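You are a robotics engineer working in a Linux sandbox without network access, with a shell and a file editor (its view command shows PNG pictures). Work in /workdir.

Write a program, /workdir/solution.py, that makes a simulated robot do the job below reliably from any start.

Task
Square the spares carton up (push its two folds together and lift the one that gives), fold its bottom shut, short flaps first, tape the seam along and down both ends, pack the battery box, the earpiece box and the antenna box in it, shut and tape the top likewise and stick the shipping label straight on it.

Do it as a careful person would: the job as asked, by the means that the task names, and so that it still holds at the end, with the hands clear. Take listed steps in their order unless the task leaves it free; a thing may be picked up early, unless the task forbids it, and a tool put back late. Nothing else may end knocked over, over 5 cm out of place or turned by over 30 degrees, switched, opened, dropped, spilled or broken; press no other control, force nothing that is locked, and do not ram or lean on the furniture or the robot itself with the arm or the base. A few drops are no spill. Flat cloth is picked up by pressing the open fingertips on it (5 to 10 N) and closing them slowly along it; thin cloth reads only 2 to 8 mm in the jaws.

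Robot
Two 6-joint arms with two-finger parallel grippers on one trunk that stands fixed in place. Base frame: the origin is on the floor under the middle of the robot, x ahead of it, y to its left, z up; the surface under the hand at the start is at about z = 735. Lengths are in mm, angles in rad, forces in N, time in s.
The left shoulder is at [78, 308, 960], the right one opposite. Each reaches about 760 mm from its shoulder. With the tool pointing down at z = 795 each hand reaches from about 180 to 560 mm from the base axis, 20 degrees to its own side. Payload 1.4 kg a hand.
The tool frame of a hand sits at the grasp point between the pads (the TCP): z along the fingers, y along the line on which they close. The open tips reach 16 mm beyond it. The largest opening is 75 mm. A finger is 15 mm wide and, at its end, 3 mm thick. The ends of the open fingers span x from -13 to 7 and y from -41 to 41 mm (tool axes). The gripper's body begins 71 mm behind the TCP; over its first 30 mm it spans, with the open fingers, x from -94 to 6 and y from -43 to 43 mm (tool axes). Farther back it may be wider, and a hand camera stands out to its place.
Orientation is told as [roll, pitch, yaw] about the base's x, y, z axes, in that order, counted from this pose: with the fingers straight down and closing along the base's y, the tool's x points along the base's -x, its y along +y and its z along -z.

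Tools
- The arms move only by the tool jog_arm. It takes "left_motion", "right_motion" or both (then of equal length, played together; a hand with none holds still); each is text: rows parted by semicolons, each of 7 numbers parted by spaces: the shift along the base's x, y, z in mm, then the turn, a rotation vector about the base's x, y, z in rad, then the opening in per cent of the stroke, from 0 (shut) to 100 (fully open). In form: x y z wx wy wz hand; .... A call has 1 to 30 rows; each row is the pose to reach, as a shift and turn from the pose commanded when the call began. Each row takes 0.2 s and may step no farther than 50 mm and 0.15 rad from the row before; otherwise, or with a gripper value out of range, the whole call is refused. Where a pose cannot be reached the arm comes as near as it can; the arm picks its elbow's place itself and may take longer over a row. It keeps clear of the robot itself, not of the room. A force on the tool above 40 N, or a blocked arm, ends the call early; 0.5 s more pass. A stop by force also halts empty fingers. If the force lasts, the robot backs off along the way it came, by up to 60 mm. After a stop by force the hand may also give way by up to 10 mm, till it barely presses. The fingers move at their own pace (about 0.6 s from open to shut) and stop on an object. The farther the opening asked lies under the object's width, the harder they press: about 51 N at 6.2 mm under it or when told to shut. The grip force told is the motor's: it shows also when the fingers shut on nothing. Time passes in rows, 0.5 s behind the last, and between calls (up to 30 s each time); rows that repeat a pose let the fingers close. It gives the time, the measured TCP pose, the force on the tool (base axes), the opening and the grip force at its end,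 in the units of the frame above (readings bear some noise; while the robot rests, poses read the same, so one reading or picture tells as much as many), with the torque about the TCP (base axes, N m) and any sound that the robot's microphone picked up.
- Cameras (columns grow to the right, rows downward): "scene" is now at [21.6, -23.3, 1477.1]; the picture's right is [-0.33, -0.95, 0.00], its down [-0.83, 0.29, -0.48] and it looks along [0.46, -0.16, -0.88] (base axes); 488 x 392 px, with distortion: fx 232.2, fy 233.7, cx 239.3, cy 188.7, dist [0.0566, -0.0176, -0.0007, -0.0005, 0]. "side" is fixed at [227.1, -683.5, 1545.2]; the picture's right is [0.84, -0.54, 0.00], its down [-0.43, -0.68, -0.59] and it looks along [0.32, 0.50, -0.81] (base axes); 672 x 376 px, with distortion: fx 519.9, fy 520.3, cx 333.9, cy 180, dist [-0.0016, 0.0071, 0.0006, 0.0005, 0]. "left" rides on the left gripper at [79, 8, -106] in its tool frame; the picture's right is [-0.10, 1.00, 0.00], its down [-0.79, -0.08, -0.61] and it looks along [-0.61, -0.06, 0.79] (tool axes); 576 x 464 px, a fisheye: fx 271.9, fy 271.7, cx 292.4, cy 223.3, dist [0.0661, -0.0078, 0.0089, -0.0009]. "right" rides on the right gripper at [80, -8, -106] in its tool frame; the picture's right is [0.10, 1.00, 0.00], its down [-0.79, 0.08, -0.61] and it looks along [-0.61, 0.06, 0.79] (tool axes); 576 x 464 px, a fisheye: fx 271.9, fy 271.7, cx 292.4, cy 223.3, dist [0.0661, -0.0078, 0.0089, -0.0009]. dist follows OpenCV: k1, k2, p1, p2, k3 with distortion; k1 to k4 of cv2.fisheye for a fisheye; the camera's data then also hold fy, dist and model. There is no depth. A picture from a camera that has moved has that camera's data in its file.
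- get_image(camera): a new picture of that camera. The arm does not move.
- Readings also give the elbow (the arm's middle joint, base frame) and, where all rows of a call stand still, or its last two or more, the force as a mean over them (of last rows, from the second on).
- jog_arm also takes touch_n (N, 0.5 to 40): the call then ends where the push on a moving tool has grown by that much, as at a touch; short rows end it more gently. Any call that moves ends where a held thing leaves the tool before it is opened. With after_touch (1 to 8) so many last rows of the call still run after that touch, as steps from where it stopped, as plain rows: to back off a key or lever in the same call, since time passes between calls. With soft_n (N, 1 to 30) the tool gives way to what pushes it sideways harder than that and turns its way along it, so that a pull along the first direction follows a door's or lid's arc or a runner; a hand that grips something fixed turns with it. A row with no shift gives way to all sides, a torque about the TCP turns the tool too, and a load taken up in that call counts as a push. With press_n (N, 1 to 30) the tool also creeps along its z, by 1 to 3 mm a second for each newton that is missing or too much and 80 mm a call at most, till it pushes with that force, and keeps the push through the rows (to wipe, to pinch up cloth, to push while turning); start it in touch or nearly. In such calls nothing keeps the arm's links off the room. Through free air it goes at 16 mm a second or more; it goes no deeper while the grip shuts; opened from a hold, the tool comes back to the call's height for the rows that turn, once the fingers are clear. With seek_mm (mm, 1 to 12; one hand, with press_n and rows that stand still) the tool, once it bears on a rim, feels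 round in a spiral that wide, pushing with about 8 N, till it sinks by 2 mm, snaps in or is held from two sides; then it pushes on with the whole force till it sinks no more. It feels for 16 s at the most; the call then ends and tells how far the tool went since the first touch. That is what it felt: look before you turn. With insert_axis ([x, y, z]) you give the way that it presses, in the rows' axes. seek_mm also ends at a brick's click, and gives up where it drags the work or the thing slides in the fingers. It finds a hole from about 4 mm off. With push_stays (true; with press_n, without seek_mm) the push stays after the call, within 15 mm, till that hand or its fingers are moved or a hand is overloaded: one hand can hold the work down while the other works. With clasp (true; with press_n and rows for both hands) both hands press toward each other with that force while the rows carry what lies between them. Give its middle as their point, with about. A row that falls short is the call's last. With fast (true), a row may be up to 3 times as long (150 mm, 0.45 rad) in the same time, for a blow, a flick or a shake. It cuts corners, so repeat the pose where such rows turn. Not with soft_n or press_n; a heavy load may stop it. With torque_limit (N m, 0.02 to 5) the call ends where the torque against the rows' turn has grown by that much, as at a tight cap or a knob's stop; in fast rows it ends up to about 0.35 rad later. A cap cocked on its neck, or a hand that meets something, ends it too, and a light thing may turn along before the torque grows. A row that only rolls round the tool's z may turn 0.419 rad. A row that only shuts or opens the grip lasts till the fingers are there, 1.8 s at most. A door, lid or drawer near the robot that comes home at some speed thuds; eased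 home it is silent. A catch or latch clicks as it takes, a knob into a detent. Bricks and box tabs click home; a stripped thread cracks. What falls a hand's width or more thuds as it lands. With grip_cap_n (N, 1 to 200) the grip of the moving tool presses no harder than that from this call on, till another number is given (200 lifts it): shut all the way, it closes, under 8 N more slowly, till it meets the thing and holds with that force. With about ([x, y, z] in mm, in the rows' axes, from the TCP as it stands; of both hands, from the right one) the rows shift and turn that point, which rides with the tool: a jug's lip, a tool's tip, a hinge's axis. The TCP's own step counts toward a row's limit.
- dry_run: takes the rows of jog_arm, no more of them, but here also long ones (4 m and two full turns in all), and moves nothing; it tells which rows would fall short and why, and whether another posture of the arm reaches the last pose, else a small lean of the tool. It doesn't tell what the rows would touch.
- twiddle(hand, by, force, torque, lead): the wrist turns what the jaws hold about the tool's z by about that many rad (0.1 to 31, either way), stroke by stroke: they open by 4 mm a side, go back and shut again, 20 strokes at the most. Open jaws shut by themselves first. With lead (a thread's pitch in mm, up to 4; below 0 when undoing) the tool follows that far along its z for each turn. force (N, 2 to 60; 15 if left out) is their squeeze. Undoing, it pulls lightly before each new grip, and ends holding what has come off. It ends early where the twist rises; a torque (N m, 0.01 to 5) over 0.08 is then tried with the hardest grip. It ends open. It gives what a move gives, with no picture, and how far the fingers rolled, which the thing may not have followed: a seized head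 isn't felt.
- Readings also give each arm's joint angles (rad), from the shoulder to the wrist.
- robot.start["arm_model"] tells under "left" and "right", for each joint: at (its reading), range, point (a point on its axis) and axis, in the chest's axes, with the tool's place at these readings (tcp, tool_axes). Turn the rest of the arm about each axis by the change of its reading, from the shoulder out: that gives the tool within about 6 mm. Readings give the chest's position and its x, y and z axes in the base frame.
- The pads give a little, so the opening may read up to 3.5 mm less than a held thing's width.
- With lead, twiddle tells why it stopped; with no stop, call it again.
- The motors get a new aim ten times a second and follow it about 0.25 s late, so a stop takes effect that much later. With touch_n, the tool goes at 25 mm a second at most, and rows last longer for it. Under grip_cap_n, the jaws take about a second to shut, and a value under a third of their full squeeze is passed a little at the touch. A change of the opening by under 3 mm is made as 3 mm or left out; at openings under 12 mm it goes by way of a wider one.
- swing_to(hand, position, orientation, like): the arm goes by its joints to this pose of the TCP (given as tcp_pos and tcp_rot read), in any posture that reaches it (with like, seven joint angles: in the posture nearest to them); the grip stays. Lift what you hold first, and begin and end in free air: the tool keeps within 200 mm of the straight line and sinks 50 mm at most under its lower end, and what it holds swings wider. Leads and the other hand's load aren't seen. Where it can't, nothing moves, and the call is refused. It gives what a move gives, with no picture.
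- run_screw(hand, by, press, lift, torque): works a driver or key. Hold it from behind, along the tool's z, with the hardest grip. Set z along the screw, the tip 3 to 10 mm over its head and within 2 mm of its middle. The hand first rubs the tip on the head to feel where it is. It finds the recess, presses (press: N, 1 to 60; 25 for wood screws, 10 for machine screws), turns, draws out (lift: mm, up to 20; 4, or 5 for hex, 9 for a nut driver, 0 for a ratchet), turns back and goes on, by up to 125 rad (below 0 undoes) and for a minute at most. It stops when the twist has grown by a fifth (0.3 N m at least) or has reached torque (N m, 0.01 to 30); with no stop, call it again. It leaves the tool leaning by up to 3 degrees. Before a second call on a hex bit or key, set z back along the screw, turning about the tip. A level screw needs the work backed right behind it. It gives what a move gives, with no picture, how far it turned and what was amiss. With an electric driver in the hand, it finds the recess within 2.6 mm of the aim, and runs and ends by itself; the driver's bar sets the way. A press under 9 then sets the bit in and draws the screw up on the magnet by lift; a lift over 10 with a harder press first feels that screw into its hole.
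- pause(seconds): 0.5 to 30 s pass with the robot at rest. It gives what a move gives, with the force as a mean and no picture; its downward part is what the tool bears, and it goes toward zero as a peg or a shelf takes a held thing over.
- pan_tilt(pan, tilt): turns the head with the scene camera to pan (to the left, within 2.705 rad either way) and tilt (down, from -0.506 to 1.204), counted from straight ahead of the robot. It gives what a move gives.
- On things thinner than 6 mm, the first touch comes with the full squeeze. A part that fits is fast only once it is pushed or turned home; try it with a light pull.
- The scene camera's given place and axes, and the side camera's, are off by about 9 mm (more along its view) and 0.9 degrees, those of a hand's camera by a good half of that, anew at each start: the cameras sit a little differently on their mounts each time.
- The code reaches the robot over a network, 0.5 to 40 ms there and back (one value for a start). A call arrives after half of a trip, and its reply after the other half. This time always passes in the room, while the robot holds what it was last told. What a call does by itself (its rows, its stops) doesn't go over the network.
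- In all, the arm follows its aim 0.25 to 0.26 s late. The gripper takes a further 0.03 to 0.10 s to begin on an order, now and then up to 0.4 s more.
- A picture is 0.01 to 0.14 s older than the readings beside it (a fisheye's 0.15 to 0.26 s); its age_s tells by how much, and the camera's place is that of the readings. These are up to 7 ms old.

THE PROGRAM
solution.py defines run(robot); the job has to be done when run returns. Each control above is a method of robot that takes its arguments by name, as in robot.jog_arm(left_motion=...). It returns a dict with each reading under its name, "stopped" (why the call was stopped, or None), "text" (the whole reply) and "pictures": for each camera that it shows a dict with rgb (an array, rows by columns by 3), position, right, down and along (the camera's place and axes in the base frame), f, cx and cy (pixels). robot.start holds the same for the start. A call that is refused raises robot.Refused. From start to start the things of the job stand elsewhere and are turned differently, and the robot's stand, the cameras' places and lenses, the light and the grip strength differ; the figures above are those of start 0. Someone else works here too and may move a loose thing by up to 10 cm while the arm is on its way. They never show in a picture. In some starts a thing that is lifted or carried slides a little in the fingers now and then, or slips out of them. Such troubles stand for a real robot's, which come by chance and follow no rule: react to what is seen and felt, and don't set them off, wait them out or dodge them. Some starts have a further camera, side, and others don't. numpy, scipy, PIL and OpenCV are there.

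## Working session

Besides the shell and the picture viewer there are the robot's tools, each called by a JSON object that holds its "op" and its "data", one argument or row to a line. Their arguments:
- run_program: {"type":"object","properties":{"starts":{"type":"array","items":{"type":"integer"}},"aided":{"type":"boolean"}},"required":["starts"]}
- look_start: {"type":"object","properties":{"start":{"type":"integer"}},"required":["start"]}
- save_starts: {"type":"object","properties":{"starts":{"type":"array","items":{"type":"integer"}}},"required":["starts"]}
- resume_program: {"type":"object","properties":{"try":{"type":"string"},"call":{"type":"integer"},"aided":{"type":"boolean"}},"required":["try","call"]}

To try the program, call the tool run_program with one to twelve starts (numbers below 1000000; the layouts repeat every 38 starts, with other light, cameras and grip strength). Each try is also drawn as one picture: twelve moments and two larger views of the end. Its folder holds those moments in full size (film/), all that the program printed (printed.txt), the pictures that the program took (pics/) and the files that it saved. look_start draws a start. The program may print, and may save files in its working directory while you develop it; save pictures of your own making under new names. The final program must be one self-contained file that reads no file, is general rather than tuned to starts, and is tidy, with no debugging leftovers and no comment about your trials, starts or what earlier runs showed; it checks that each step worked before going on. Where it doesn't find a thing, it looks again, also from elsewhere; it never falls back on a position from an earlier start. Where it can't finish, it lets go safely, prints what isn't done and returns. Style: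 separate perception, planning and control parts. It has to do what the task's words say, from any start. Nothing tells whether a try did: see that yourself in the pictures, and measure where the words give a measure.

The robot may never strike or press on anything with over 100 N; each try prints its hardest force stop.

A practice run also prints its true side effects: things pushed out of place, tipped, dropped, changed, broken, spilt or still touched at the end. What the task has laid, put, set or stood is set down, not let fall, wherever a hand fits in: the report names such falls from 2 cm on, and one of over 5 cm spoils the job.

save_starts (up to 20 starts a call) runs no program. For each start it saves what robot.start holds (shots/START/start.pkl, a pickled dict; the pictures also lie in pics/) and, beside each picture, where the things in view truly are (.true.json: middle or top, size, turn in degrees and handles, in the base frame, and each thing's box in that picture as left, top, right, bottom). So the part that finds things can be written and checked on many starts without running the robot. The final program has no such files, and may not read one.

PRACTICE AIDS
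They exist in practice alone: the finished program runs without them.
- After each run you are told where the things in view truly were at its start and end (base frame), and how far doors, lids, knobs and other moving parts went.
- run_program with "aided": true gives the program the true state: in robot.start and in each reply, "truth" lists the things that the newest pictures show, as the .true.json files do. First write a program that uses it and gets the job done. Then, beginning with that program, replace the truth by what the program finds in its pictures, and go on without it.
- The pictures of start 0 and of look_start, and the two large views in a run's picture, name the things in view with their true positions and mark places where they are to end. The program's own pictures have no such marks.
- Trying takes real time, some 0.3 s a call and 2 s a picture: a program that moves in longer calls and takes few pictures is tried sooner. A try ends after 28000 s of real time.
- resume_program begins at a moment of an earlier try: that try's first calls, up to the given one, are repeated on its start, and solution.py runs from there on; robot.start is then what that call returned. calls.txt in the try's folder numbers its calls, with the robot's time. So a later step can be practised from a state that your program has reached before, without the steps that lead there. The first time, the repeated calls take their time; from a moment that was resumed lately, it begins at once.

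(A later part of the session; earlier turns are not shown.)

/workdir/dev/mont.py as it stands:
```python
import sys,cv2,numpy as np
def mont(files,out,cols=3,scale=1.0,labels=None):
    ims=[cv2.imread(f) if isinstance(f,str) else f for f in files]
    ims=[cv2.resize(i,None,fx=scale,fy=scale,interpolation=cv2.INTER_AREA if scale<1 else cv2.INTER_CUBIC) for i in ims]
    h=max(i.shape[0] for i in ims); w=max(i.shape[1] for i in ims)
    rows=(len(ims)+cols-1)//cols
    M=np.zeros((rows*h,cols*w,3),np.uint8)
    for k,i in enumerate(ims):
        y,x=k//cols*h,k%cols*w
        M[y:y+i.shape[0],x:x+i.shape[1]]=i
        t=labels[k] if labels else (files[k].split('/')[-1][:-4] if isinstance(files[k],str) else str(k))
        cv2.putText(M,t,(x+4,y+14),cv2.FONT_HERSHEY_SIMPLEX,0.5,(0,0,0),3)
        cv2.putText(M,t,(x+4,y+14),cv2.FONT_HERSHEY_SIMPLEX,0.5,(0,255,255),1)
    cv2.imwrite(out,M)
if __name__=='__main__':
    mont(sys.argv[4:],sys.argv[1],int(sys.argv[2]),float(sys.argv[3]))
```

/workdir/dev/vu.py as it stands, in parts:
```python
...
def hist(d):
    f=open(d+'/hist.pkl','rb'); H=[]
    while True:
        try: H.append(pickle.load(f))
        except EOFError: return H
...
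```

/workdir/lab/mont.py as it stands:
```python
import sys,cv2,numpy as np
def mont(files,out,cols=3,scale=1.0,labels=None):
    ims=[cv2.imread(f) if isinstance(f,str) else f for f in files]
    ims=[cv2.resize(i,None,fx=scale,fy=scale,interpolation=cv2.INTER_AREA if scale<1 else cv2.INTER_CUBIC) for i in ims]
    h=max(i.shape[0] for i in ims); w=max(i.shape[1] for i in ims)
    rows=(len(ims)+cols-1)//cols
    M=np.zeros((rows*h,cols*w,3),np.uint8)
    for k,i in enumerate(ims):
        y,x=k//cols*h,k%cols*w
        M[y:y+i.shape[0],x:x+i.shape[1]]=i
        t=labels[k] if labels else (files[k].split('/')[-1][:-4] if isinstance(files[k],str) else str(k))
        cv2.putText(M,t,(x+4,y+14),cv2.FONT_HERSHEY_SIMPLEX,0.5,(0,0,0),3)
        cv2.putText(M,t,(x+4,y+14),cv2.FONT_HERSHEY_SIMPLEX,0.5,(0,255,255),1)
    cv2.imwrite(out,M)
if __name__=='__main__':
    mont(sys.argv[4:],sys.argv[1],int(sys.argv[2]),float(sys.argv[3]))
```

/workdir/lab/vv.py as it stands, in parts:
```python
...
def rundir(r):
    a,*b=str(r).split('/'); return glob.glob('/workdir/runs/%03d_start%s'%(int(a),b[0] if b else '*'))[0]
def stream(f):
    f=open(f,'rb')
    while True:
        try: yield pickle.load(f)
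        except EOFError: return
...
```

```bash
cd /workdir; cat src/perception.py
```

```text
from things import *

# ======================================================================================================================
# Perception
# ======================================================================================================================


def first_hits(start, rays, faces):
    """For each ray, the number of the first face that it meets (-1 for none) and how far away that is."""
    normals = unit(np.cross(faces[:, 1] - faces[:, 0], faces[:, 3] - faces[:, 0]))
    slope = rays @ normals.T
    ranges = ((faces[:, 0] - start) * normals).sum(-1) / np.where(np.abs(slope) < 1e-9, 1e-9, slope)
    inward = np.cross(normals[:, None], np.roll(faces, -1, 1) - faces)
    margins = np.einsum('rk,fek->rfe', rays, inward) * ranges[..., None] + ((start - faces) * inward).sum(-1)
    ranges = np.where((margins >= 0).all(-1) & (ranges > 0), ranges, np.inf)
    return np.where(np.isfinite(ranges.min(1)), ranges.argmin(1), -1), ranges.min(1)


def marked(faces, marks):
    """The points on faces' edges that marks stand for: each a face, a corner and a share of the way to the next."""
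    face, corner, share = marks
    return faces[face, corner] * (1 - share) + faces[face, (corner + 1) % 4] * share


class Camera:
    """Maps between the pixels of one picture and the base frame."""

    def __init__(self, data, mount=None):
        u, _, vt = np.linalg.svd(np.column_stack([data['right'], data['down'], data['along']]))
        shift, turn = mount or (ZERO, np.eye(3))
        self.position, self.R = vec(*data['position']) + u @ vt @ shift, u @ vt @ turn
        self.focus, self.centre = vec(data['f'], data.get('fy', data['f'])), vec(data['cx'], data['cy'])
        self.k = vec(*data.get('dist', [0] * 5))
        self.fisheye = data.get('model') == 'fisheye'

    def project(self, points):
        seen, k = (points - self.position) @ self.R, self.k
        if self.fisheye:
            r = norm(seen[..., :2]) + 1e-9
            angle = np.minimum(np.arctan2(r, seen[..., 2]), 1.7)
            plane = seen[..., :2] * (angle * np.polyval([*k[3::-1], 1], angle ** 2) / r)[..., None]
        else:
            x, y = np.moveaxis(seen[..., :2] / np.maximum(seen[..., 2:], 1e-3), -1, 0)
            r2 = np.minimum(x * x + y * y, 3.5)
            gain = np.polyval([k[4], k[1], k[0], 1], r2)
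            plane = np.stack([x * gain + 2 * k[2] * x * y + k[3] * (r2 + 2 * x * x),
                              y * gain + 2 * k[3] * x * y + k[2] * (r2 + 2 * y * y)], -1)
        return plane * self.focus + self.centre

    def onto(self, points, z):
        """Where the rays through these points meet the level plane at z."""
        rays = points - self.position
        return self.position + rays * ((z - self.position[2]) / np.minimum(rays[..., 2], -1e-3))[..., None]


class Picture:
    """A picture with its camera, the arms that hide parts of it, and its colours as they differ from the table's."""

    def __init__(self, data, arms, mount=None, usual_shade=None):
        self.data, self.camera, self.arms = data, Camera(data, mount), arms
        self.rgb = np.asarray(data['rgb'], np.float32)
        logs = np.log(cv2.GaussianBlur(self.rgb, (0, 0), 0.6) + 4)
        shades = np.dstack([logs[..., 0] - logs[..., 1], logs[..., 1] - logs[..., 2], logs[..., 1]])
        self.shade = self.table_shade(shades)
        if usual_shade is not None and norm((self.shade - usual_shade)[:2]) > 0.06:
            self.shade = usual_shade
        self.red, self.yellow, self.light = np.moveaxis(shades - self.shade, -1, 0)
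        self.brown = 3.25 * self.red + 4.05 * self.yellow

    def table_shade(self, shades):
        """The table is the warmer one of the bright colours in the middle of the work."""
        points = grid(range(330, 660, 8), range(-640, 170, 8), [TABLE]).T
        seen = self.sample(shades, points[self.shows(points)])
        if len(seen) < 50:
            seen = shades.reshape(-1, 3)
        bright = seen[seen[:, 2] >= np.percentile(seen[:, 2], 92) - 0.15]
        return np.median(bright[bright[:, 1] >= np.percentile(bright[:, 1], 35)], 0).astype(np.float32)

    def paint(self, colour, shade=0.0):
        """For each pixel, how much it has of this colour, from 0 to 1."""
        red, yellow, light, brown = self.red, self.yellow, self.light + shade, self.brown
        return {
            'brown': lambda: ramp(brown - 0.8 * np.clip(light, -0.3, 0.2), 0.45, 0.95) * ramp(red, 0, 0.05),
            'tape': lambda: ramp(brown, 1.9, 2.6) * ramp(red, 0.15, 0.22),
            'white': lambda: ramp(-brown, 0.3, 0.7) * ramp(light, -0.5, -0.25),
            'dark': lambda: ramp(-light, 0.6, 1.0),
            'table': lambda: ramp(light, -0.5, -0.25),
            'platform': lambda: ramp(-yellow, 0.1, 0.25) * ramp(-light, 0.3, 0.6),
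            'gun': lambda: ramp(red, 0.19, 0.27),
            'battery box': lambda: ramp(-yellow, 0.35, 0.55) * ramp(-red, 0.2, 0.35) * ramp(light, -1.6, -1.2),
            'earpiece box': lambda: ramp(-red, 0.17, 0.3) * ramp(yellow, -0.2, -0.05),
            'antenna box': lambda: ramp(yellow, 0.25, 0.45) * ramp(yellow - 2.5 * red, 0.05, 0.2) * ramp(red, -0.1, -0.03),
            'pale': lambda: ramp(-yellow, 0.04, 0.11) * ramp(light, -0.7, -0.4),
        }[colour]().astype(np.float32)

    def at(self, image, pixels):
        flat = pixels.reshape(-1, 2).astype(np.float32)
        rows = np.resize(flat, (len(flat) // 1000 + 1, 1000, 2))
        values = cv2.remap(image, rows, None, cv2.INTER_LINEAR, borderMode=cv2.BORDER_REPLICATE)
        return values.reshape(-1, *image.shape[2:])[:len(flat)].reshape(pixels.shape[:-1] + image.shape[2:])

    def sample(self, image, points):
        return self.at(image, self.camera.project(points))

    def spans(self, points, lengths):
        """The pixels that lengths cover at these points."""
        seen = (points - self.camera.position) @ self.camera.R
        return lengths * self.camera.focus[0] / np.maximum(norm(seen) if self.camera.fisheye else seen[..., 2], lengths)

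    def spread(self, paint, thing, width):
        """The paint, smeared over a width at a thing's place."""
        return cv2.dilate(paint, np.ones((1 + int(self.spans(thing.origin, width)),) * 2))

    def shows(self, points):
        """Which points lie in the picture with no arm before them."""
        pixels = self.camera.project(points)
        framed = ((pixels > 2) & (pixels < vec(*self.rgb.shape[1::-1]) - 3)).all(-1)
        rays, to_balls = points - self.camera.position, self.arms.middles - self.camera.position
        ranges = norm(rays)[..., None]
        along = np.clip((rays / ranges) @ to_balls.T, 0, ranges)
        squares = (to_balls ** 2).sum(-1) - 2 * along * ((rays / ranges) @ to_balls.T) + along ** 2
        return framed & (squares > self.arms.radii ** 2).all(-1)

    def locate(self, thing, evidence, reach, yaws, table=None, cell=4.0):
        """The place within reach, and on the table, where the thing covers the most evidence; also that a cell."""
        z = thing.faces()[..., 2].mean()
        shadows = [self.camera.onto(replace(thing, yaw=yaw).faces(), z)[..., :2] for yaw in yaws]
        low, high = np.min(shadows, (0, 1, 2)) - cell, np.max(shadows, (0, 1, 2)) + cell
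        steps, size = int(reach / cell), np.ceil((high - low) / cell).astype(int)
        xs, ys = (low[i] + cell * np.arange(-steps, size[i] + steps) for i in (0, 1))
        cells = np.stack(np.broadcast_arrays(xs[None], ys[:, None], z), -1)
        plan = (self.sample(evidence, cells) * self.shows(cells)).astype(np.float32)
        shifts = cell * np.dstack(np.meshgrid(*[np.arange(-steps, steps + 1)] * 2, [0]))
        allowed = True if table is None else table.inside(thing.origin + shifts) > 0
        best = -np.inf, thing, 0.0
        for yaw, shadow in zip(yaws, shadows):
            mask = np.zeros(size[::-1], np.uint8)
            for face in shadow:
                cv2.fillConvexPoly(mask, np.round((face - low) / cell * 8).astype(np.int32), 1, shift=3)
            scores = np.where(allowed, cv2.matchTemplate(plan, mask.astype(np.float32), cv2.TM_CCORR), -1e9)
            row, column = np.unravel_index(scores.argmax(), scores.shape)
            if scores.max() > best[0]:
                x, y = vec(thing.x, thing.y) + shifts[row, column, :2]
                best = scores.max(), replace(thing, x=x, y=y, yaw=yaw), scores.max() / mask.sum()
        return best[1:]

    def edges(self, faces, spacing):
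        """Marks on the faces' edges, where these can be seen.

        Also the direction across each edge in the picture, outward on the outline, and which ones are on the outline.
        """
        sides = np.roll(faces, -1, 1) - faces
        counts = np.maximum(norm(sides) / spacing, 1).astype(int)
        marks = np.array([(f, c, (i + 0.5) / n) for (f, c), n in np.ndenumerate(counts) for i in range(n)])
        face, corner, share = marks[:, 0].astype(int), marks[:, 1].astype(int), marks[:, 2:]
        points, start = faces[face, corner] + share * sides[face, corner], self.camera.position
        rays, ranges = unit(points - start), norm(points - start)
        aside = unit(np.cross(rays, sides[face, corner]) + 1e-9) * 2.5 / self.camera.focus[0]
        one, other = (first_hits(start, unit(rays + sign * aside), faces)[0] for sign in (1, -1))
        normals = unit(np.cross(sides[:, 0], sides[:, 1]))
        outside = (one < 0) != (other < 0)
        folded = (one >= 0) & (other >= 0) & (np.abs((normals[one] * normals[other]).sum(-1)) < 0.9)
        keep = (outside | folded) & (first_hits(start, rays, faces)[1] > ranges - 8) & self.shows(points)
        pixels = self.camera.project(points)
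        across = self.camera.project(points + aside * (ranges * np.where(one < 0, 1, -1))[:, None]) - pixels
        along = unit(self.camera.project(points + 0.01 * sides[face, corner]) - pixels + 1e-9)
        across = unit(across - along * (across * along).sum(-1, keepdims=True) + 1e-9)
        return (face[keep], corner[keep], share[keep]), across[keep], outside[keep]

    def snap(self, pixels, across, outside, paint, reach):
        """How far across from each pixel the best edge lies, and how clear it is, from 0 to 1."""
        offsets = np.arange(-reach - 2, reach + 2.1, 0.5)
        along = across[:, ::-1] * vec(1, -1)
        probes = pixels[:, None] + offsets[:, None] * across[:, None]
        colours = np.mean([self.at(self.rgb, probes + k * along[:, None]) for k in (-1, 0, 1)], 0)
        steps = norm(colours[:, 2:] - colours[:, :-2])[:, 2:-2] / (colours.mean((1, 2))[:, None] + 30)
        painted = self.at(paint, probes)
        falls = np.where(outside[:, None], ramp(painted[:, 1:-7] - painted[:, 7:-1], 0.1, 0.5), 0.6)
        peaks = (steps[:, 1:-1] >= steps[:, :-2]) & (steps[:, 1:-1] >= steps[:, 2:])
        clear = ramp(steps[:, 1:-1], 0.03, 0.12) * falls * peaks
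        offsets = offsets[4:-4]
        best = (clear * np.sqrt(steps[:, 1:-1]) * np.exp(-(offsets / reach) ** 2)).argmax(1)
        rows = np.arange(len(best))
        before, peak, after = (steps[rows, best + k] for k in (0, 1, 2))
        return offsets[best] + 0.25 * np.clip((after - before) / (2 * peak - before - after + 1e-9), -1, 1), clear[rows, best]

    def silhouette(self, faces):
        """The pixels that faces cover where no arm hides them."""
        mask, balls = np.zeros(self.light.shape, np.uint8), self.arms
        for face in self.camera.project(faces):
            cv2.fillConvexPoly(mask, np.round(face * 8).astype(np.int32), 1, shift=3)
        for pixel, radius in zip(self.camera.project(balls.middles), self.spans(balls.middles, balls.radii)):
            cv2.circle(mask, np.clip(pixel, -9999, 9999).astype(int).tolist(), int(radius), 0, -1)
        return mask

    def likeness(self, thing, paint):
        """How well the picture bears a thing out, by the paint within its outline and by its edges."""
        faces = thing.faces()
        marks, across, outside = self.edges(faces, 7.0)
        if not len(across):
            return 0.0
        clear = self.snap(self.camera.project(marked(faces, marks)), across, outside, paint, 1.0)[1]
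        return ((paint - 0.5) * self.silhouette(faces)).sum() + 3 * (clear - 0.25).sum()

    def refine(self, thing, paint, spreads, reaches=(4, 3, 2, 1.5), spacing=7.0, expected=None):
        """Fits the named fields of a thing to the edges in the picture; each may stray by about its spread.

        Gives the thing, and how many points of its outline show and which share of these lies on an edge.
        """
        names, spread = list(spreads), vec(*spreads.values())
        values, first = (vec(*(getattr(one, name) for name in names)) for one in (thing, expected or thing))

        def varied(v):
            return replace(thing, **dict(zip(names, v.tolist())))

        def pixels_of(v):
            return self.camera.project(marked(varied(v).faces(), marks))

        for reach in reaches:
            marks, across, outside = self.edges(varied(values).faces(), spacing)
            if outside.sum() < 4:
                return thing, 0, 0.0
            pixels = pixels_of(values)
            offsets, clear = self.snap(pixels, across, outside, paint, reach)
            slopes = np.column_stack([((pixels_of(values + step) - pixels) * across).sum(-1) / step.sum()
                                      for step in np.diag(0.02 * spread)])
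            change = np.zeros(len(names))
            for _ in range(5):
                weights = clear / (1 + ((offsets - slopes @ change) / (0.3 * reach)) ** 2)
                change = np.linalg.solve((slopes.T * weights) @ slopes + np.diag(spread ** -2),
                                         (slopes.T * weights) @ offsets + (first - values) / spread ** 2)
            values = values + change
        on_edge = (np.abs(offsets - slopes @ change) < 1) & (clear > 0.3)
        return varied(values), outside.sum(), on_edge[outside].mean()


@dataclass(frozen=True)
class Seeming:
    """Faces as they seem to lie to a camera that sits off its told pose, which is at the origin."""
    shape: np.ndarray
    origin: np.ndarray
    x: float = 0.0
    y: float = 0.0
    z: float = 0.0
    roll: float = 0.0
    pitch: float = 0.0
    yaw: float = 0.0

    @property
    def turn(self):
        return rz(self.yaw) @ ry(self.pitch) @ rx(self.roll)

    def faces(self):
        return self.origin + (self.shape - self.origin + vec(self.x, self.y, self.z)) @ self.turn.T


def find_mount(picture):
    """How the head camera really sits, as a shift and a turn in its own axes; None if the platform doesn't show."""
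    camera, paint = picture.camera, picture.paint('platform')
    told = Seeming(sheet(vec(153, -396, 910), 792 * EY, -221 * EX)[None], camera.position)
    deck, _ = picture.locate(told, paint - 0.5, 48, (-2, -1, 0, 1, 2))
    spreads = dict(x=9, y=9, z=11, roll=0.9, pitch=0.9, yaw=0.9)
    deck, shown, fitting = picture.refine(deck, paint, spreads, (6, 5, 4, 3, 2, 1.5), 5.0, told)
    if shown < 100 or fitting < 0.55:
        return None
    return -camera.R.T @ vec(deck.x, deck.y, deck.z), camera.R.T @ deck.turn.T @ camera.R


def carried(data, read, true):
    """A hand camera's data, for the hand's true pose in place of the one that was read."""
    turn = true[1] @ read[1].T
    axes = {axis: turn @ data[axis] for axis in ('right', 'down', 'along')}
    return {**data, **axes, 'position': true[0] + turn @ (data['position'] - read[0])}


def trace_flat(picture, flat):
    """Points of the flat carton's outline, the pixels where they show and the way across it there; or None.

    The camera may be turned far from its told pose.
    """
    camera, brown, best = picture.camera, picture.paint('brown'), ZERO
    (block,), told = flat.blocks(), Seeming(flat.faces(), camera.position)
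    for step, width in ((2.5, 12), (0.8, 5)):
        angles = best + grid(*[np.arange(-6, 7) * step] * 3).T
        turns = np.swapaxes(rz(angles[:, 2]) @ ry(angles[:, 1]) @ rx(angles[:, 0]), 1, 2)
        inner, outer = (camera.position + (outline(block.grown(by).faces()[5:], 24) - camera.position) @ turns
                        for by in (-width, width))
        falls = (picture.sample(brown, inner) - picture.sample(brown, outer)) * picture.shows(outer)
        best = angles[falls.sum(1).argmax()]
    spreads = dict(x=15, y=15, z=15, roll=4, pitch=4, yaw=4)
    seen, shown, fitting = picture.refine(replace(told, roll=best[0], pitch=best[1], yaw=best[2]), brown, spreads,
                                          (14, 10, 8, 6, 4, 3, 2), 6.0)
    if shown < 100 or fitting < 0.45:
        return None
    marks, across, outside = picture.edges(seen.faces(), 6.0)
    pixels = camera.project(marked(seen.faces(), marks))
    offsets, clear = picture.snap(pixels, across, outside, brown, 3)
    kept = outside & (clear > 0.5)
    return marked(told.shape, marks)[kept], (pixels + offsets[:, None] * across)[kept], across[kept]


def find_fingertip(pictures, expected):
    """The pixel of a finger's apex: the finger is dark in all pictures, and what lies behind it is not."""
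    offsets = np.dstack(np.meshgrid(*[np.arange(-32, 32, 0.25)] * 2))
    patches = [picture.at(picture.rgb.max(-1), expected + offsets) for picture in pictures]
    patch = np.percentile(patches, 70, 0)
    dark = (patch < np.percentile(patch, (3, 70)).mean()).astype(np.uint8)
    parts = cv2.connectedComponents(cv2.morphologyEx(dark, cv2.MORPH_OPEN, np.ones((9, 9))))[1]
    finger = offsets[parts == 1 + np.bincount(parts[-1], minlength=2)[1:].argmax()]
    top = finger[finger[:, 1] < finger[:, 1].min(initial=32) + 4]
    return expected + top.mean(0) if len(top) and np.ptp(top[:, 0]) < 12 else None


def fit_arm(hand, views, flat):
    """An arm's flaw and its camera's mount, from views (picture, tool pose as read) of the flat carton; or None."""
    traces = [(picture.data, read, trace) for picture, read in views if (trace := trace_flat(picture, flat))]
    first, (p, R) = views[0]
    apexes = p + vec((5, -39.5, 15.5), (5, 39.5, 15.5)) @ R.T
    tips = [find_fingertip([picture for picture, _ in views], pixel) for pixel in first.camera.project(apexes)]
    spreads = np.r_[np.radians((2, 2, 3, 5, 4, 5)), [8] * 3, 3.2, 3.2, 5.5, np.radians([0.35] * 3)]

    def named(values):
        angles, shift, place, turn = np.split(values * spreads, (6, 9, 12))
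        return Flaw(angles, shift), (place, from_rotvec(turn))

    def misses(values):
        flaw, mount = named(values)
        parts = []
        for data, read, (points, pixels, across) in traces:
            p, R = tool_pose(hand, solve(hand, *read)[0] + flaw.angles)
            camera = Camera(carried(data, read, (p + flaw.shift, R)), mount)
            parts.append(((camera.project(points) - pixels) * across).sum(-1))
        return np.concatenate(parts)

    def all_misses(values):
        pixels = Camera(first.data, named(values)[1]).project(apexes)
        return np.concatenate([misses(values) / 9, values] + [a - b for a, b in zip(pixels, tips) if b is not None])

    if len(traces) < 5:
        return None
    best = least_squares(all_misses, np.zeros(len(spreads))).x
    return named(best) if misses(best).std() < 3 else None


def find_table(picture):
    """The table by its front and left edges, where the picture gets darker."""
    def edge(lines, outward):
        shown = picture.shows(lines)
        level = np.where(shown, picture.sample(picture.paint('table'), lines), np.nan)
        falls = np.nansum(level[:-4] - level[4:], 1) / (5 + shown[4:].sum(1))
        return lines[2 + falls.argmax(), 0] @ np.abs(outward)

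    front = edge(grid(range(420, 190, -3), range(-450, 120, 6), [TABLE]).T.reshape(77, -1, 3), -EX)
    left = edge(grid(front + np.arange(10, 150, 4), range(90, 540, 3), [TABLE]).T.reshape(-1, 150, 3).swapaxes(0, 1), EY)
    table, shown, fitting = picture.refine(Table(front, left, 0), picture.paint('table'), dict(x=10, y=10, yaw=3), (6, 4, 2))
    return table if shown > 50 and fitting > 0.25 else None


def find_leaflet(picture, table):
    """The leaflet by its foot: white above it, and none of that before or beside it."""
    white = picture.paint('white')
    along, across = grid(np.linspace(-205, 205, 30), (10, 20))
    ends, up = grid((-1, 1), np.linspace(10, 70, 15))
    inner = np.r_[np.c_[0.45 * across, along, 0.89 * across], np.c_[0.45 * up, 200 * ends, 0.89 * up]]
    outer = np.r_[np.c_[-across, along, 0 * across], np.c_[0.45 * up, 222 * ends, 0.89 * up]]
    x, y, yaw = grid(table.x + np.arange(330, 600, 10), table.y + np.arange(-680, -300, 12), range(-16, 17, 4))
    inner, outer = (np.c_[x, y, 0 * x + TABLE][:, None] + p @ np.swapaxes(rz(yaw), 1, 2) for p in (inner, outer))
    score = ((picture.sample(white, inner) - picture.sample(white, outer)) * picture.shows(outer)).mean(1)
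    best = score.argmax()
    leaflet = Leaflet(x[best], y[best], yaw[best])
    return picture.refine(leaflet, white, dict(x=10, y=10, yaw=4), (4, 2))[0] if score[best] > 0.15 else None


def find_box(picture, guess, reach, table):
    """A box by its colour and the pale print beside that."""
    hue = picture.paint(guess.name)
    paint = np.maximum(hue, picture.paint('pale')) * picture.spread(hue, guess, 70)
    paint = cv2.morphologyEx(paint, cv2.MORPH_CLOSE, np.ones((3, 3)), iterations=2)
    evidence = hue + paint - 0.55
    box, cover = picture.locate(guess, evidence, reach, range(0, 180, 10), table)
    starts = [picture.locate(box, evidence, 24, [box.yaw + turn])[0] for turn in (0, -7, 7, 45, 70, 90, 110, 135)]
    reaches = np.geomspace(max(4, picture.spans(box.origin, 10)), 1.5, 4).round(1)
    fits = [picture.refine(start, paint, dict(x=10, y=10, yaw=10), reaches, 4.0) for start in starts]
    box, shown, fitting = max(fits, key=lambda fit: picture.likeness(fit[0], paint))
    return box if cover > 0.12 and shown > 25 and fitting > 0.4 else None


def is_hidden(picture, thing, screen):
    """Whether another thing hides a fair part of a thing's top."""
    rays = outline(thing.blocks()[0].grown(8).faces()[5:]) - picture.camera.position
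    return (first_hits(picture.camera.position, unit(rays), screen.faces())[1] < norm(rays) - 30).mean() > 0.1


def find_feeder(picture, guess, reach, table):
    """The feeder by the white label in its dark frame."""
    white, dark = picture.paint('white'), picture.paint('dark')
    evidence = 2 * dark * picture.spread(white, guess, 90) + white * picture.spread(dark, guess, 90) - 0.7
    feeder, cover = picture.locate(guess, evidence, reach, range(-45, 46, 10), replace(table, y=table.y - 40))
    label, _ = picture.locate(Label(feeder.x, feeder.y, 0), white - 0.3, 40, range(-48, 49, 6), cell=3.0)
    label, shown, fitting = picture.refine(label, white, dict(x=10, y=10, yaw=10), spacing=4.0)
    return feeder.put(label) if cover > 0.1 and shown > 40 and fitting > 0.5 else None


def find_gun(picture, guess, reach, yaws, table):
    paint = picture.paint('gun')
    gun, cover = picture.locate(guess, paint - 0.5, reach, yaws, table)
    gun, shown, fitting = picture.refine(gun, paint, dict(x=10, y=10, yaw=8), spacing=5.0)
    return gun if cover > 0.12 and shown > 30 and fitting > 0.4 else None


def find_flat(picture, guess, reach, yaws, table):
    """The flat carton. The slots between its upper flaps are dark, and lie nearer to the fold at -a."""
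    brown = picture.paint('brown')
    flat, cover = picture.locate(guess, brown - 0.5, reach, yaws, table, 6.0)
    flat, shown, fitting = picture.refine(flat, brown, dict(x=10, y=10, yaw=5), (5, 3, 2, 1.5))
    if cover < 0.15 or shown < 60 or fitting < 0.5:
        return None
    x, y = flat.at(Tube.WALL)[:2]
    along, across = grid(range(40, 61, 2), np.r_[-128:-56:4, 60:132:4])

    def slots(tube):
        points = tube.world(np.c_[along, across, 0 * along + 13]).reshape(11, -1, 3)
        light = picture.sample(picture.light, points)
        return ((np.median(light, 0) - light.min(0)) * picture.shows(points).all(0)).sum()

    return max(flat, replace(flat, x=x, y=y, yaw=wrapped(flat.yaw + 180)), key=slots)


def find_carton(picture, guess, reach, turn, table, doubts):
    """The lying or standing carton. doubts: field -> the values that it may have."""
    brown = picture.paint('brown')
    spreads = dict(x=10, y=10, yaw=5)
    if isinstance(guess, Tube):
        spreads['angle'] = 5
    else:
        spreads.update({side: 6 if 8 < getattr(guess, side) < 80 else 0.7 for side in SIDES}, skew=guess.play)
    spreads.update(dict.fromkeys(doubts, 6))
    carton = guess
    for _ in range(2):
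        carton, cover = picture.locate(carton, brown - 0.5, reach, carton.yaw + np.linspace(-turn, turn, 9), table)
        for name, values in doubts.items():
            carton = max((replace(carton, **{name: v}) for v in values), key=lambda c: picture.likeness(c, brown))
        reach, turn = 16, min(turn, 6)
    carton, shown, fitting = picture.refine(carton, brown, spreads)
    return carton if cover > 0.1 and shown > 50 and fitting > 0.55 else None


def find_again(picture, carton):
    """The carton where it was, more exactly, though a hand may hide much of it."""
    carton, shown, fitting = picture.refine(carton, picture.paint('brown'), dict(x=6, y=6, yaw=3), (6, 4, 2, 1.5))
    return carton if shown > 30 and fitting > 0.45 else None


def has_moved(picture, thing, table):
    """Whether a thing lies well away from its place. Of a box, the colour tells enough."""
    if isinstance(thing, Box):
        block, = thing.blocks()
        paint = picture.paint(thing.name) > 0.6
        near, far = ((paint * picture.silhouette(block.grown(by).faces())).sum() for by in (18, 120))
        return near <= 0.9 * far
    paint = picture.paint('gun' if isinstance(thing, Gun) else 'brown') - 0.5
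    seen, cover = picture.locate(thing, paint, 120, thing.yaw + vec(0, -6, 6, -14, 14, -25, 25), table)
    return not seen.near(thing, 22, 10) and cover > max(picture.locate(thing, paint, 12, [thing.yaw])[1] + 0.016, 0.08)


def find_label(picture, carton):
    """The label on the carton's top."""
    white = picture.paint('white')
    label, cover = picture.locate(Label(*carton.at(0, 20)[:2], carton.yaw, carton.rim + 5), white - 0.3, 66,
                                  carton.yaw + np.arange(-30, 31, 6), cell=3.0)
    label, shown, fitting = picture.refine(label, white, dict(x=10, y=10, yaw=10), spacing=4.0)
    return label if cover > 0.1 and shown > 40 and fitting > 0.5 else None


def taped_share(picture, carton, start, end):
    """How much of a line on the carton bears tape, which is a deeper brown than the card beside it."""
    points = np.linspace(start, end, 40)[:, None] + vec(-12, 0, 12, -50, -40, 40, 50)[:, None] * EY
    brown = picture.sample(picture.brown, carton.world(points))
    return (np.median(brown[:, :3], 1) - np.median(brown[:, 3:], 1) > 0.5).mean()


def find_roll(picture, carton):
    """How far the carton is rolled over. Its outline stays the same, but its top is taped, then plain, then hollow."""
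    if taped_share(picture, carton, (-100, 0, 4), (100, 0, 4)) > 0.7:
        return 0
    light = picture.sample(picture.light, carton.world(grid(range(-105, 106, 7), range(-70, 71, 7), [0]).T))
    return 180 if np.ptp(np.percentile(light, (5, 95))) > 0.3 else 90


def is_inside(picture, carton, name):
    """Whether the carton's floor shows enough of a box's colour."""
    points = carton.world(grid(range(-110, 111, 4), range(-80, 81, 4), [TABLE + 35 - carton.rim]).T)
    return 16 * picture.sample(picture.paint(name, 1.0), points).sum() > 0.06 * np.prod(BOX_SIZES[name][:2])


def find_likeliest(picture, guesses, turn, table):
    """The carton in that one of several states which the picture bears out best."""
    brown = picture.paint('brown')
    for reach, turn in ((120, turn), (260, 2 * turn)):
        found = [find_carton(picture, guess, reach, turn, table, doubts) for guess, doubts in guesses]
        if any(found):
            return max(filter(None, found), key=lambda carton: picture.likeness(carton, brown))
    return None


def find_roller(picture, roller, axes):
    """The roller of the gun, which is held with these axes, by the edges of the tape that runs down to it and round it."""
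    across = axes[:, 2]
    below = unit(np.cross(roller - picture.camera.position, across))
    side, height = grid((-1, 1), range(0, 60, 3))[:, :, None]
    rim = np.r_[(vec(-11.5, -6.5, 0) + 24 * side * EZ + height * vec(-0.49, 0.87, 0)) @ axes.T,
                13.5 * below + np.arange(-21, 22, 2)[:, None] * across]
    outward = np.r_[side * across, [below] * 22]
    places = roller + grid(range(-45, 46), range(-14, 15, 2)).T @ [across, below]
    deep, inner, outer = (places[:, None] + rim + by * outward for by in (-8, -2.5, 2.5))
    colour = picture.sample(picture.rgb, inner)
    step, blur = (np.sqrt(ramp(norm(picture.sample(picture.rgb, points) - colour) / (colour.mean(-1) + 30), 0, 1))
                  for points in (outer, deep))
    scores = ((step - blur * np.abs(outward @ across)) * (0.3 + 0.7 * picture.sample(picture.paint('tape'), deep))).mean(1)
    return places[scores.argmax()] if scores.max() > 0.2 else None
```

```bash
cd /workdir; cat lab/hook.py; cat lab/build.py; cat lab/pk.py; cat lab/ed.py; cat lab/sum.sh lab/lg.sh; ls; ls tries | tail -5
```

```text
import pickle,os,sys,time,traceback,glob,io,numpy as np
import sol as S
from tru import *
np.set_printoptions(precision=1,suppress=True,linewidth=200)
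_f=None
def log(*a):
    global _f
    if _f is None: _f=open('log.txt','a')
    print(*a,file=_f,flush=True)
KNOWN=('stops so far','stopped','text','t','truth','pictures','chest position','chest axes','head pan, tilt')
def caller():
    f=sys._getframe(2); names=[]
    while f:
        if type(f.f_locals.get('self')).__name__ in('Job','Taping') and f.f_code.co_name not in('repeat','<lambda>'): names.append(f.f_code.co_name)
        f=f.f_back
    return '<'.join(names[:2])
class Spy:
    def __init__(s,robot):
        s._r=robot; s.start=robot.start; s.Refused=robot.Refused; s.n=0; s.T={}; s.all={}; s.hist=open('hist.pkl','ab'); s.said=''; s.job=None; s.t=0; s.heard=''
        s._t(robot.start)
    def _t(s,r):
        if r.get('truth'): s.T={t['name']:t for t in r['truth']}; s.all.update(s.T)
    def __getattr__(s,name):
        f=getattr(s._r,name)
        def g(**kw):
            s.n+=1; who=caller()
            try: r=f(**kw)
            except s.Refused as e:
                log('#%d %s REFUSED %s'%(s.n,name,e)); raise
            s._t(r); s.t=r.get('t',s.t)
            pickle.dump((s.n,name,kw,{k:v for k,v in r.items() if k not in('pictures','text')},who),s.hist); s.hist.flush()
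            if name=='get_image': log('#%d'%s.n,who,'pic',kw['camera']); return r
            if name=='pan_tilt': return r
            hs=[h for h in S.HANDS if h+'_motion' in kw or kw.get('hand')==h]
            ex={k:v for k,v in r.items() if k not in KNOWN and not any(k==h+x for h in S.HANDS for x in('_tcp_pos','_tcp_rot','_wrist_force','_torque','_width','_grip_force','_joint angles','_elbow','_mean force'," joints allow a turn about the tool's z of"))}
            now=show(true_carton(S,s.T)) if s.T else ''
            log('#%d t%.0f'%(s.n,s.t),who,name if name!='jog_arm' else '',*['%s%s F%s w%.1f'%(h[0].upper(),np.array(r[h+'_tcp_pos']).round().astype(int),np.array(r[h+'_wrist_force']).round().astype(int),r[h+'_width']) for h in hs],'STOP '+str(r['stopped']) if r.get('stopped') else '',ex or '','| '+now if now!=s.said else '')
            s.said=now
            return r
        return g
class P(pickle.Pickler):
    def persistent_id(s,o): return 'robot' if isinstance(o,Spy) else None
def records(run,robot=None):
    class U(pickle.Unpickler):
        def persistent_load(s,k): return robot
    f=open('/workdir/runs/'+run+'/keep.pkl','rb')
    while True:
        try: yield U(f).load()
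        except EOFError: return
S.Job0=S.Job
class Stop(BaseException): pass
def run(robot,resume=None,upto=99,extra=None,fallback=True,fine=None,turns=999):
    spy=Spy(robot); first=0; t0=time.time()
    if resume:
        n,first,job=[k for k in records(resume[0],spy) if k[0]==resume[1]][-1]; spy.n=n
        S.FLAWS.update(getattr(job,'flaws',{}))
        for k,v in dict(overfolded=['left','right']*2*(first in(5,9))).items(): vars(job).setdefault(k,v)
        vars(job.eyes).setdefault('shade',None)
        if 'left_tcp_pos' in robot.start: job.arms.state=robot.start
    else: job=S.Job(spy)
    spy.job=job; eyes=open('eye.pkl','ab')
    said=[]
    def say(*a):
        log('!!',*a); said.append(a[0][:40])
        if len(said)<4: print('#%d'%spy.n,' '.join(a)[:90])
        if said[-3:]==[said[-1]]*3: raise Stop
    S.print=say
    find,picture,hand_picture=S.Eyes.note,S.Eyes.picture,S.Eyes.hand_picture
    def find2(s,name,*a,**k):
        try: t=find(s,name,*a,**k)
        except S.Failed:
            t=true_thing(S,spy.all,name)
            if not fallback or t is None or isinstance(t,str): raise
            if isinstance(t,S.Carton): t=S.replace(t,skew=0,**{f:getattr(s.arms.things[name],f,0) for f in S.SIDES if getattr(t,f)==-99})
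            s.arms.things[name]=t; log('!! FALLBACK',name)
        log('   SEE',name,show(t),'| true',show(true_thing(S,spy.T,name))); return t
    def keep(f,cam):
        def g(s,*a,**k):
            p=f(s,*a,**k); pickle.dump(dict(n=spy.n,cam=cam or a[0],who=caller(),arms=p.arms,mount=s.mounts.get(cam or a[0]),flaws=dict(S.FLAWS),data={k:v for k,v in p.data.items() if k!='rgb'},things=dict(s.arms.things),truth=spy.T,
               state={k:v for k,v in s.arms.state.items() if k not in('pictures','text','truth')},grasp=job.grasp),eyes); eyes.flush(); return p
        return g
    S.Eyes.note,S.Eyes.picture,S.Eyes.hand_picture=find2,keep(picture,'scene'),keep(hand_picture,None)
    import extras; extras.patch(S,spy,job,log)
    if fine: extras.fine(S,spy,log,*fine)
    count=[0]
    if extra: return getattr(extras,extra)(S,spy,job,log)
    plan=job.plan; keepf=open('keep.pkl','ab')
    def wrap(i,what,step):
        def g():
            count[0]+=1
            if i>upto or count[0]>turns: raise Stop
            job.flaws=dict(S.FLAWS); P(keepf).dump((spy.n,i,job)); keepf.flush()
            log('== %d %s @%d t%.0f cpu%.0f real%.0f'%(i,what,spy.n,spy.t,time.process_time(),time.time()-t0)); return step()
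        return g
    steps=[(what,wrap(i,what,step),turns) for i,(what,step,turns) in enumerate(plan())][first:]
    S.Job.plan=lambda s:steps
    class J:
        def __new__(c,r): return job
    S.Job=J
    job.__class__=S.Job0; S.Job0.__qualname__='Job0'
    try: S.run(spy)
    except Stop: pass
    except Exception: log(traceback.format_exc()); print(traceback.format_exc()[-700:])
    if robot.__class__.__name__!='Fake': robot.pan_tilt(pan=2.6,tilt=0)
    log('== END @%d t%.0f cpu%.0f real%.0f'%(spy.n,spy.t,time.process_time(),time.time()-t0))
"""python3 lab/build.py [final|dev] [TRY CALL]  -> lab/sol.py and solution.py"""
import sys,re,os
parts='geometry things perception planning control eyes job'.split()
text='\n\n'.join(re.sub(r'^from (%s) import \*\n'%'|'.join(parts),'',open(f'/workdir/src/{p}.py').read(),flags=re.M).strip('\n')+'\n' for p in parts)
open('/workdir/lab/sol.py','w').write(text)
a=sys.argv[1:]
if a and a[0]=='final': open('/workdir/solution.py','w').write(text)
elif a and a[0]=='dev':
    open('/workdir/solution.py','w').write(f"import sys\nsys.path.insert(0,'/workdir/lab')\nimport hook\nOPT=dict({','.join(a[1:])})\ndef run(robot): hook.run(robot,**OPT)\n")
print(len(text.split('\n')),'lines;',sum(len(l)>120 for l in text.split('\n')),'long')
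import time,shutil
if a: shutil.copy('/workdir/lab/sol.py','/workdir/keep/src_hist/%s.py'%time.strftime('%d_%H%M%S'))
"""pk.py RUN/START [from to]: packing in the true carton's axes"""
from vv import *
def pk(r,a=0,b=9999):
    T={}; last={}; A=Arms.__new__(Arms); j=job_at(r); K=None
    for n,f,kw,st,who in stream(rundir(r)+'/hist.pkl'):
        now={x['name']:x for x in st.get('truth') or []}; o=[]
        k=true_carton(S,now) if now else None
        if isinstance(k,Carton): K=k
        if K is None or not a<=n<=b or not who.split('<')[0] in('put_box','take_box','grip_box','let_go','spread_boxes') or f!='jog_arm': continue
        A.state=st; tip=A.point('left')
        for k in BOX_SIZES:
            if k in now:
                t=now[k]; v=np.r_[K.local(vec(*t['centre']))[:2],t['centre'][2],wrapped(t['yaw']-K.yaw,180),t['tilt']]
                if k not in last or np.abs(v-last[k]).max()>2.5:
                    if 'put_box' in who or abs(v[0])<120 and abs(v[1])<85: o.append('%s %d %d %d y%d t%d'%(k[:3],*v))
                    elif norm(tip-t['centre'])<120: o.append('(%s tip %d %d %d t%d)'%(k[:3],*(tip-t['centre'])@rz(t['yaw']),t['tilt']))
                    last[k]=v
        print(n,who[:3],'%d %d %d w%.0f'%(*K.local(tip)[:2],tip[2],A.width('left')),*o,st.get('heard',''),(st['stopped'] or '')[-30:])
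if __name__=='__main__': pk(sys.argv[1],*map(int,sys.argv[2:]))
def sub(f,*pairs):
    p='/workdir/src/'+f+'.py' if '/' not in f else f; s=open(p).read()
    for a,b in zip(pairs[::2],pairs[1::2]):
        assert s.count(a)==1,(s.count(a),a); s=s.replace(a,b)
    open(p,'w').write(s)
def cut(f,a,b,new):
    p='/workdir/src/'+f+'.py' if '/' not in f else f; s=open(p).read()
    assert s.count(a)==1,(s.count(a),a); i=s.index(a); j=s.index(b,i+1) if b else len(s); open(p,'w').write(s[:i]+new+s[j:])
#!/bin/bash
# sum.sh RUN : steps and troubles of each start
for d in /workdir/runs/$(printf %03d $((10#$1)))_start*; do echo -n "${d##*start}: "; awk '/^== END/{printf "END %s %s %s",$3,$4,$6; next} /^==/{for(i=1;i<=NF;i++) if($i~/^@/) c=$i; if($2!=l) printf "| %s%s ",$2,c; else printf "%s ",c; l=$2} /^!!/{s=$0; sub(/^!! (Trouble: )?/,"",s); printf "[%s] ",substr(s,1,70)} /Error/{printf "[%s] ",$0}' $d/log.txt; echo; done
#!/bin/bash
# lg.sh RUN[/START] [from] [to] : log without pictures
r=${1%%/*}; s='*'; [[ $1 == */* ]] && s=${1##*/}
awk -v a=${2:-0} -v b=${3:-99999} '/^#[0-9]/{n=substr($1,2)+0} n>=a&&n<=b' /workdir/runs/$(printf %03d $((10#$r)))_start$s/log.txt | grep -v " pic \|see_boxes  \|^#[0-9]* t[0-9]* see_[a-z<_]*  [LR]" | sed 's/  */ /g; s/\[ /[/g; s/ w0.0//g; s/<[a-z_]* / /' | cut -c1-${W:-150}
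dev
keep
lab
pics
runs
shots
solution.py
src
start0
tmp
vls: cannot access 'tries': No such file or directory
```

```bash
cd /workdir; cat lab/extras.py | head -70 | cut -c1-220
```

```text
from tru import *
PICS=False
def patch(S,spy,job,log):
    fr=S.find_roller
    def find_roller(picture,expected,axes):
        seen=fr(picture,expected,axes); K=true_carton(S,spy.T)
        if isinstance(K,S.Carton): log('   ROLLER read',K.local(expected),'seen',None if seen is None else K.local(seen),'true',*(gun_pose(S,spy.T,K) or []))
        return seen
    S.find_roller=find_roller
    ts=S.taped_share
    def ts2(*a):
        r=ts(*a); log('   TAPED',a[2],r); return r
    S.taped_share=ts2
    ins=S.is_inside
    def ins2(P,K,name):
        r=ins(P,K,name); t=spy.T.get(name); l=t and K.local(np.array(t['centre'])); true=bool(t and (abs(l[:2])<[115,85]).all())
        log('   INSIDE' if r==true else '!! INSIDE WRONG',name,r,l,t and (round(S.wrapped(t['yaw']-K.yaw,180)),t['tilt'])); return true if spy.T else r
    S.is_inside=ins2
    fit=S.fit_arm
    def fit2(h,views,flat):
        r=fit(h,views,flat)
        if r: log('   FLAW',h,len(views),np.degrees(r[0].angles),r[0].shift,r[1][0])
        return r
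    S.fit_arm=fit2
    move=S.Taping.move
    def move2(s,*a,**k):
        r=move(s,*a,**k)
        if PICS: job.eyes.picture()
        K=true_carton(S,spy.T); g=gun_pose(S,spy.T,K if isinstance(K,S.Carton) else s.carton)
        log('      aim',np.array(a[-1]),'read',s.roller().round(),'F',(s.arms.force('right')@s.carton.R).round(),'true',*([x.round() for x in g] if g else []),r); return r
    S.Taping.move=move2
def fine(S,spy,log,who,cam=None):
    """split the go calls of a Job method into one call an aim"""
    import sys
    go=S.Arms.go
    def go2(s,step=25.0,turn=0.1,rise=4.0,cap=None,**hands):
        if sys._getframe(1).f_code.co_name not in who: return go(s,step,turn,rise,cap,**hands)
        ways={h:[w] if isinstance(w,S.Aim) else list(w) for h,w in hands.items()}
        for i in range(max(map(len,ways.values()))):
            go(s,step,turn,rise,cap,**{h:w[min(i,len(w)-1)] for h,w in ways.items()})
            if cam: spy.job.eyes.picture() if cam=='scene' else spy.job.eyes.hand_picture(cam)
    S.Arms.go=go2
def calib(S,spy,job,log):
    """survey, then touches on the flat carton"""
    job.survey(); A=job.arms; flat=job.carton
    for h in S.HANDS:
        out=[]; sg=S.TOWARD_MIDDLE[h]
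        for tilt,hd,roll in((0,0,0),(20,0,90*sg),(35,-85*sg,0),(40,0,0),(55,-30*sg,0),(55,-50*sg,80*sg),(30,-40*sg,-90*sg)):
            R=S.attitude(tilt,hd,roll)
            for l in (0,60,120,-60):
                tip=flat.at(85-sg*(130-l),-30*(l!=0),10)
                if S.way_through(h,[S.tip_aim(tip+35*S.EZ,R),S.tip_aim(tip,R)],S.SHUT_HAND,S.lowered(job.around(h,'carton'),8)).score>0.1: break
            else: continue
            try:
                A.loads[h]=S.FINGERTIPS; A.travel(h,S.tip_aim(tip+35*S.EZ,R,0)); A.go(step=10,**{h:[S.tip_aim(tip,R),S.Aim(push=-5*S.EZ),S.Aim()]})
                p,R0=A.reading(h); out.append('t%d %.0f(%.0f)'%(tilt,A.point(h)[2]-735,(p+16*R0[:,2])[2]-735))
                A.go(**{h:S.tip_aim(tip+35*S.EZ,R,0,S.ZERO)})
            except S.Failed as e: log(e)
        print(h[0],*out); A.rest([h])
def ends(S,spy,job,log):
    K=job.see_carton((job.carton.shut(),{}))
    for h,sg in(('right',1),('left',-1)):
        w=S.looking_way(h,K.at(sg*124,0,-25),sg*K.a,job.around(h)); log(w.score)
        job.arms.travel(h,w.aim(0,100)); job.eyes.hand_picture(h); job.arms.rest([h])
```

```bash
cd /workdir; export OMP_NUM_THREADS=1 PYTHONPATH=$PYTHONPATH:lab:tmp; python3 lab/pk.py 98/1; python3 - <<'E'
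from vv import *
for n,f,kw,st,who in stream(rundir('98/1')+'/hist.pkl'):
    if st.get('truth') and n>310:
        for t in st['truth']:
            if 'box' in t['name'] : print(t)
        break
E
```

```text
315 gri -206 54 819 w75 (bat tip -30 -2 70 t0) (ant tip -21 74 71 t0)  
317 gri -205 53 748 w75  
318 gri -206 53 747 w52  
319 tak -212 52 809 w52 (bat tip -32 -4 -3 t1)  
320 put 49 0 954 w52 bat 18 -3 948 y-1 t13  
321 put 47 3 788 w52 bat 15 1 790 y0 t2  
322 put 47 -29 756 w52 bat 16 -30 757 y-1 t1  
323 put 54 -24 755 w61 bat 9 -29 755 y2 t3  
324 put 53 -24 794 w61  
325 put 58 6 960 w61  
332 gri -161 219 817 w75 bat 5 -29 755 y2 t3 (ear tip -15 0 66 t0)  
334 gri -156 221 748 w75 bat 9 -29 755 y2 t3 (ear tip -17 -1 -2 t0)  
335 gri -155 220 747 w49  
336 tak -158 217 809 w49 (ear tip -19 -3 -4 t1)  
337 put 53 2 961 w49 ear 34 0 958 y0 t14  
338 put 52 2 800 w49 ear 32 0 801 y0 t1  
339 put 48 35 756 w49 ear 29 31 758 y0 t0  
340 put 47 32 757 w59 bat 8 -33 755 y-1 t3 ear 14 27 757 y0 t4 ant -260 103 748 y30 t0  
341 put 48 32 794 w59  
342 put 48 0 760 w0  
343 put 49 2 759 w30 bat 10 -48 755 y-15 t3 ear 12 49 757 y18 t3  
344 put 46 1 795 w30  
345 put 55 0 961 w30  
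351 gri -222 128 817 w60  
353 gri -219 129 747 w60  
354 gri -221 129 746 w33  
355 tak -223 126 811 w33 (ant tip -47 -3 -2 t1)  
356 put 52 1 963 w33 ant 7 -4 952 y-1 t14  
357 put 53 3 800 w33 ant 5 1 800 y0 t1  
358 put 52 2 759 w33 bat 11 -50 755 y-11 t3 ant 4 0 769 y-1 t14  
359 put 49 2 756 w43 ear 13 52 757 y15 t3 ant -4 0 755 y1 t0  
360 put 50 3 792 w43  
361 put 54 2 959 w43  
{'name': 'battery box', 'centre': [355.0, 105.0, 749.0], 'size': [90.0, 52.0, 28.0], 'yaw': 163.0, 'tilt': 0, 'foot_top_z': [735.0, 763.0]}
{'name': 'earpiece box', 'centre': [544.0, 143.0, 751.0], 'size': [70.0, 50.0, 32.0], 'yaw': 120.0, 'tilt': 0, 'foot_top_z': [735.0, 767.0]}
{'name': 'antenna box', 'centre': [410.0, 171.0, 748.0], 'size': [120.0, 34.0, 26.0], 'yaw': 145.0, 'tilt': 0, 'foot_top_z': [735.0, 761.0]}
```

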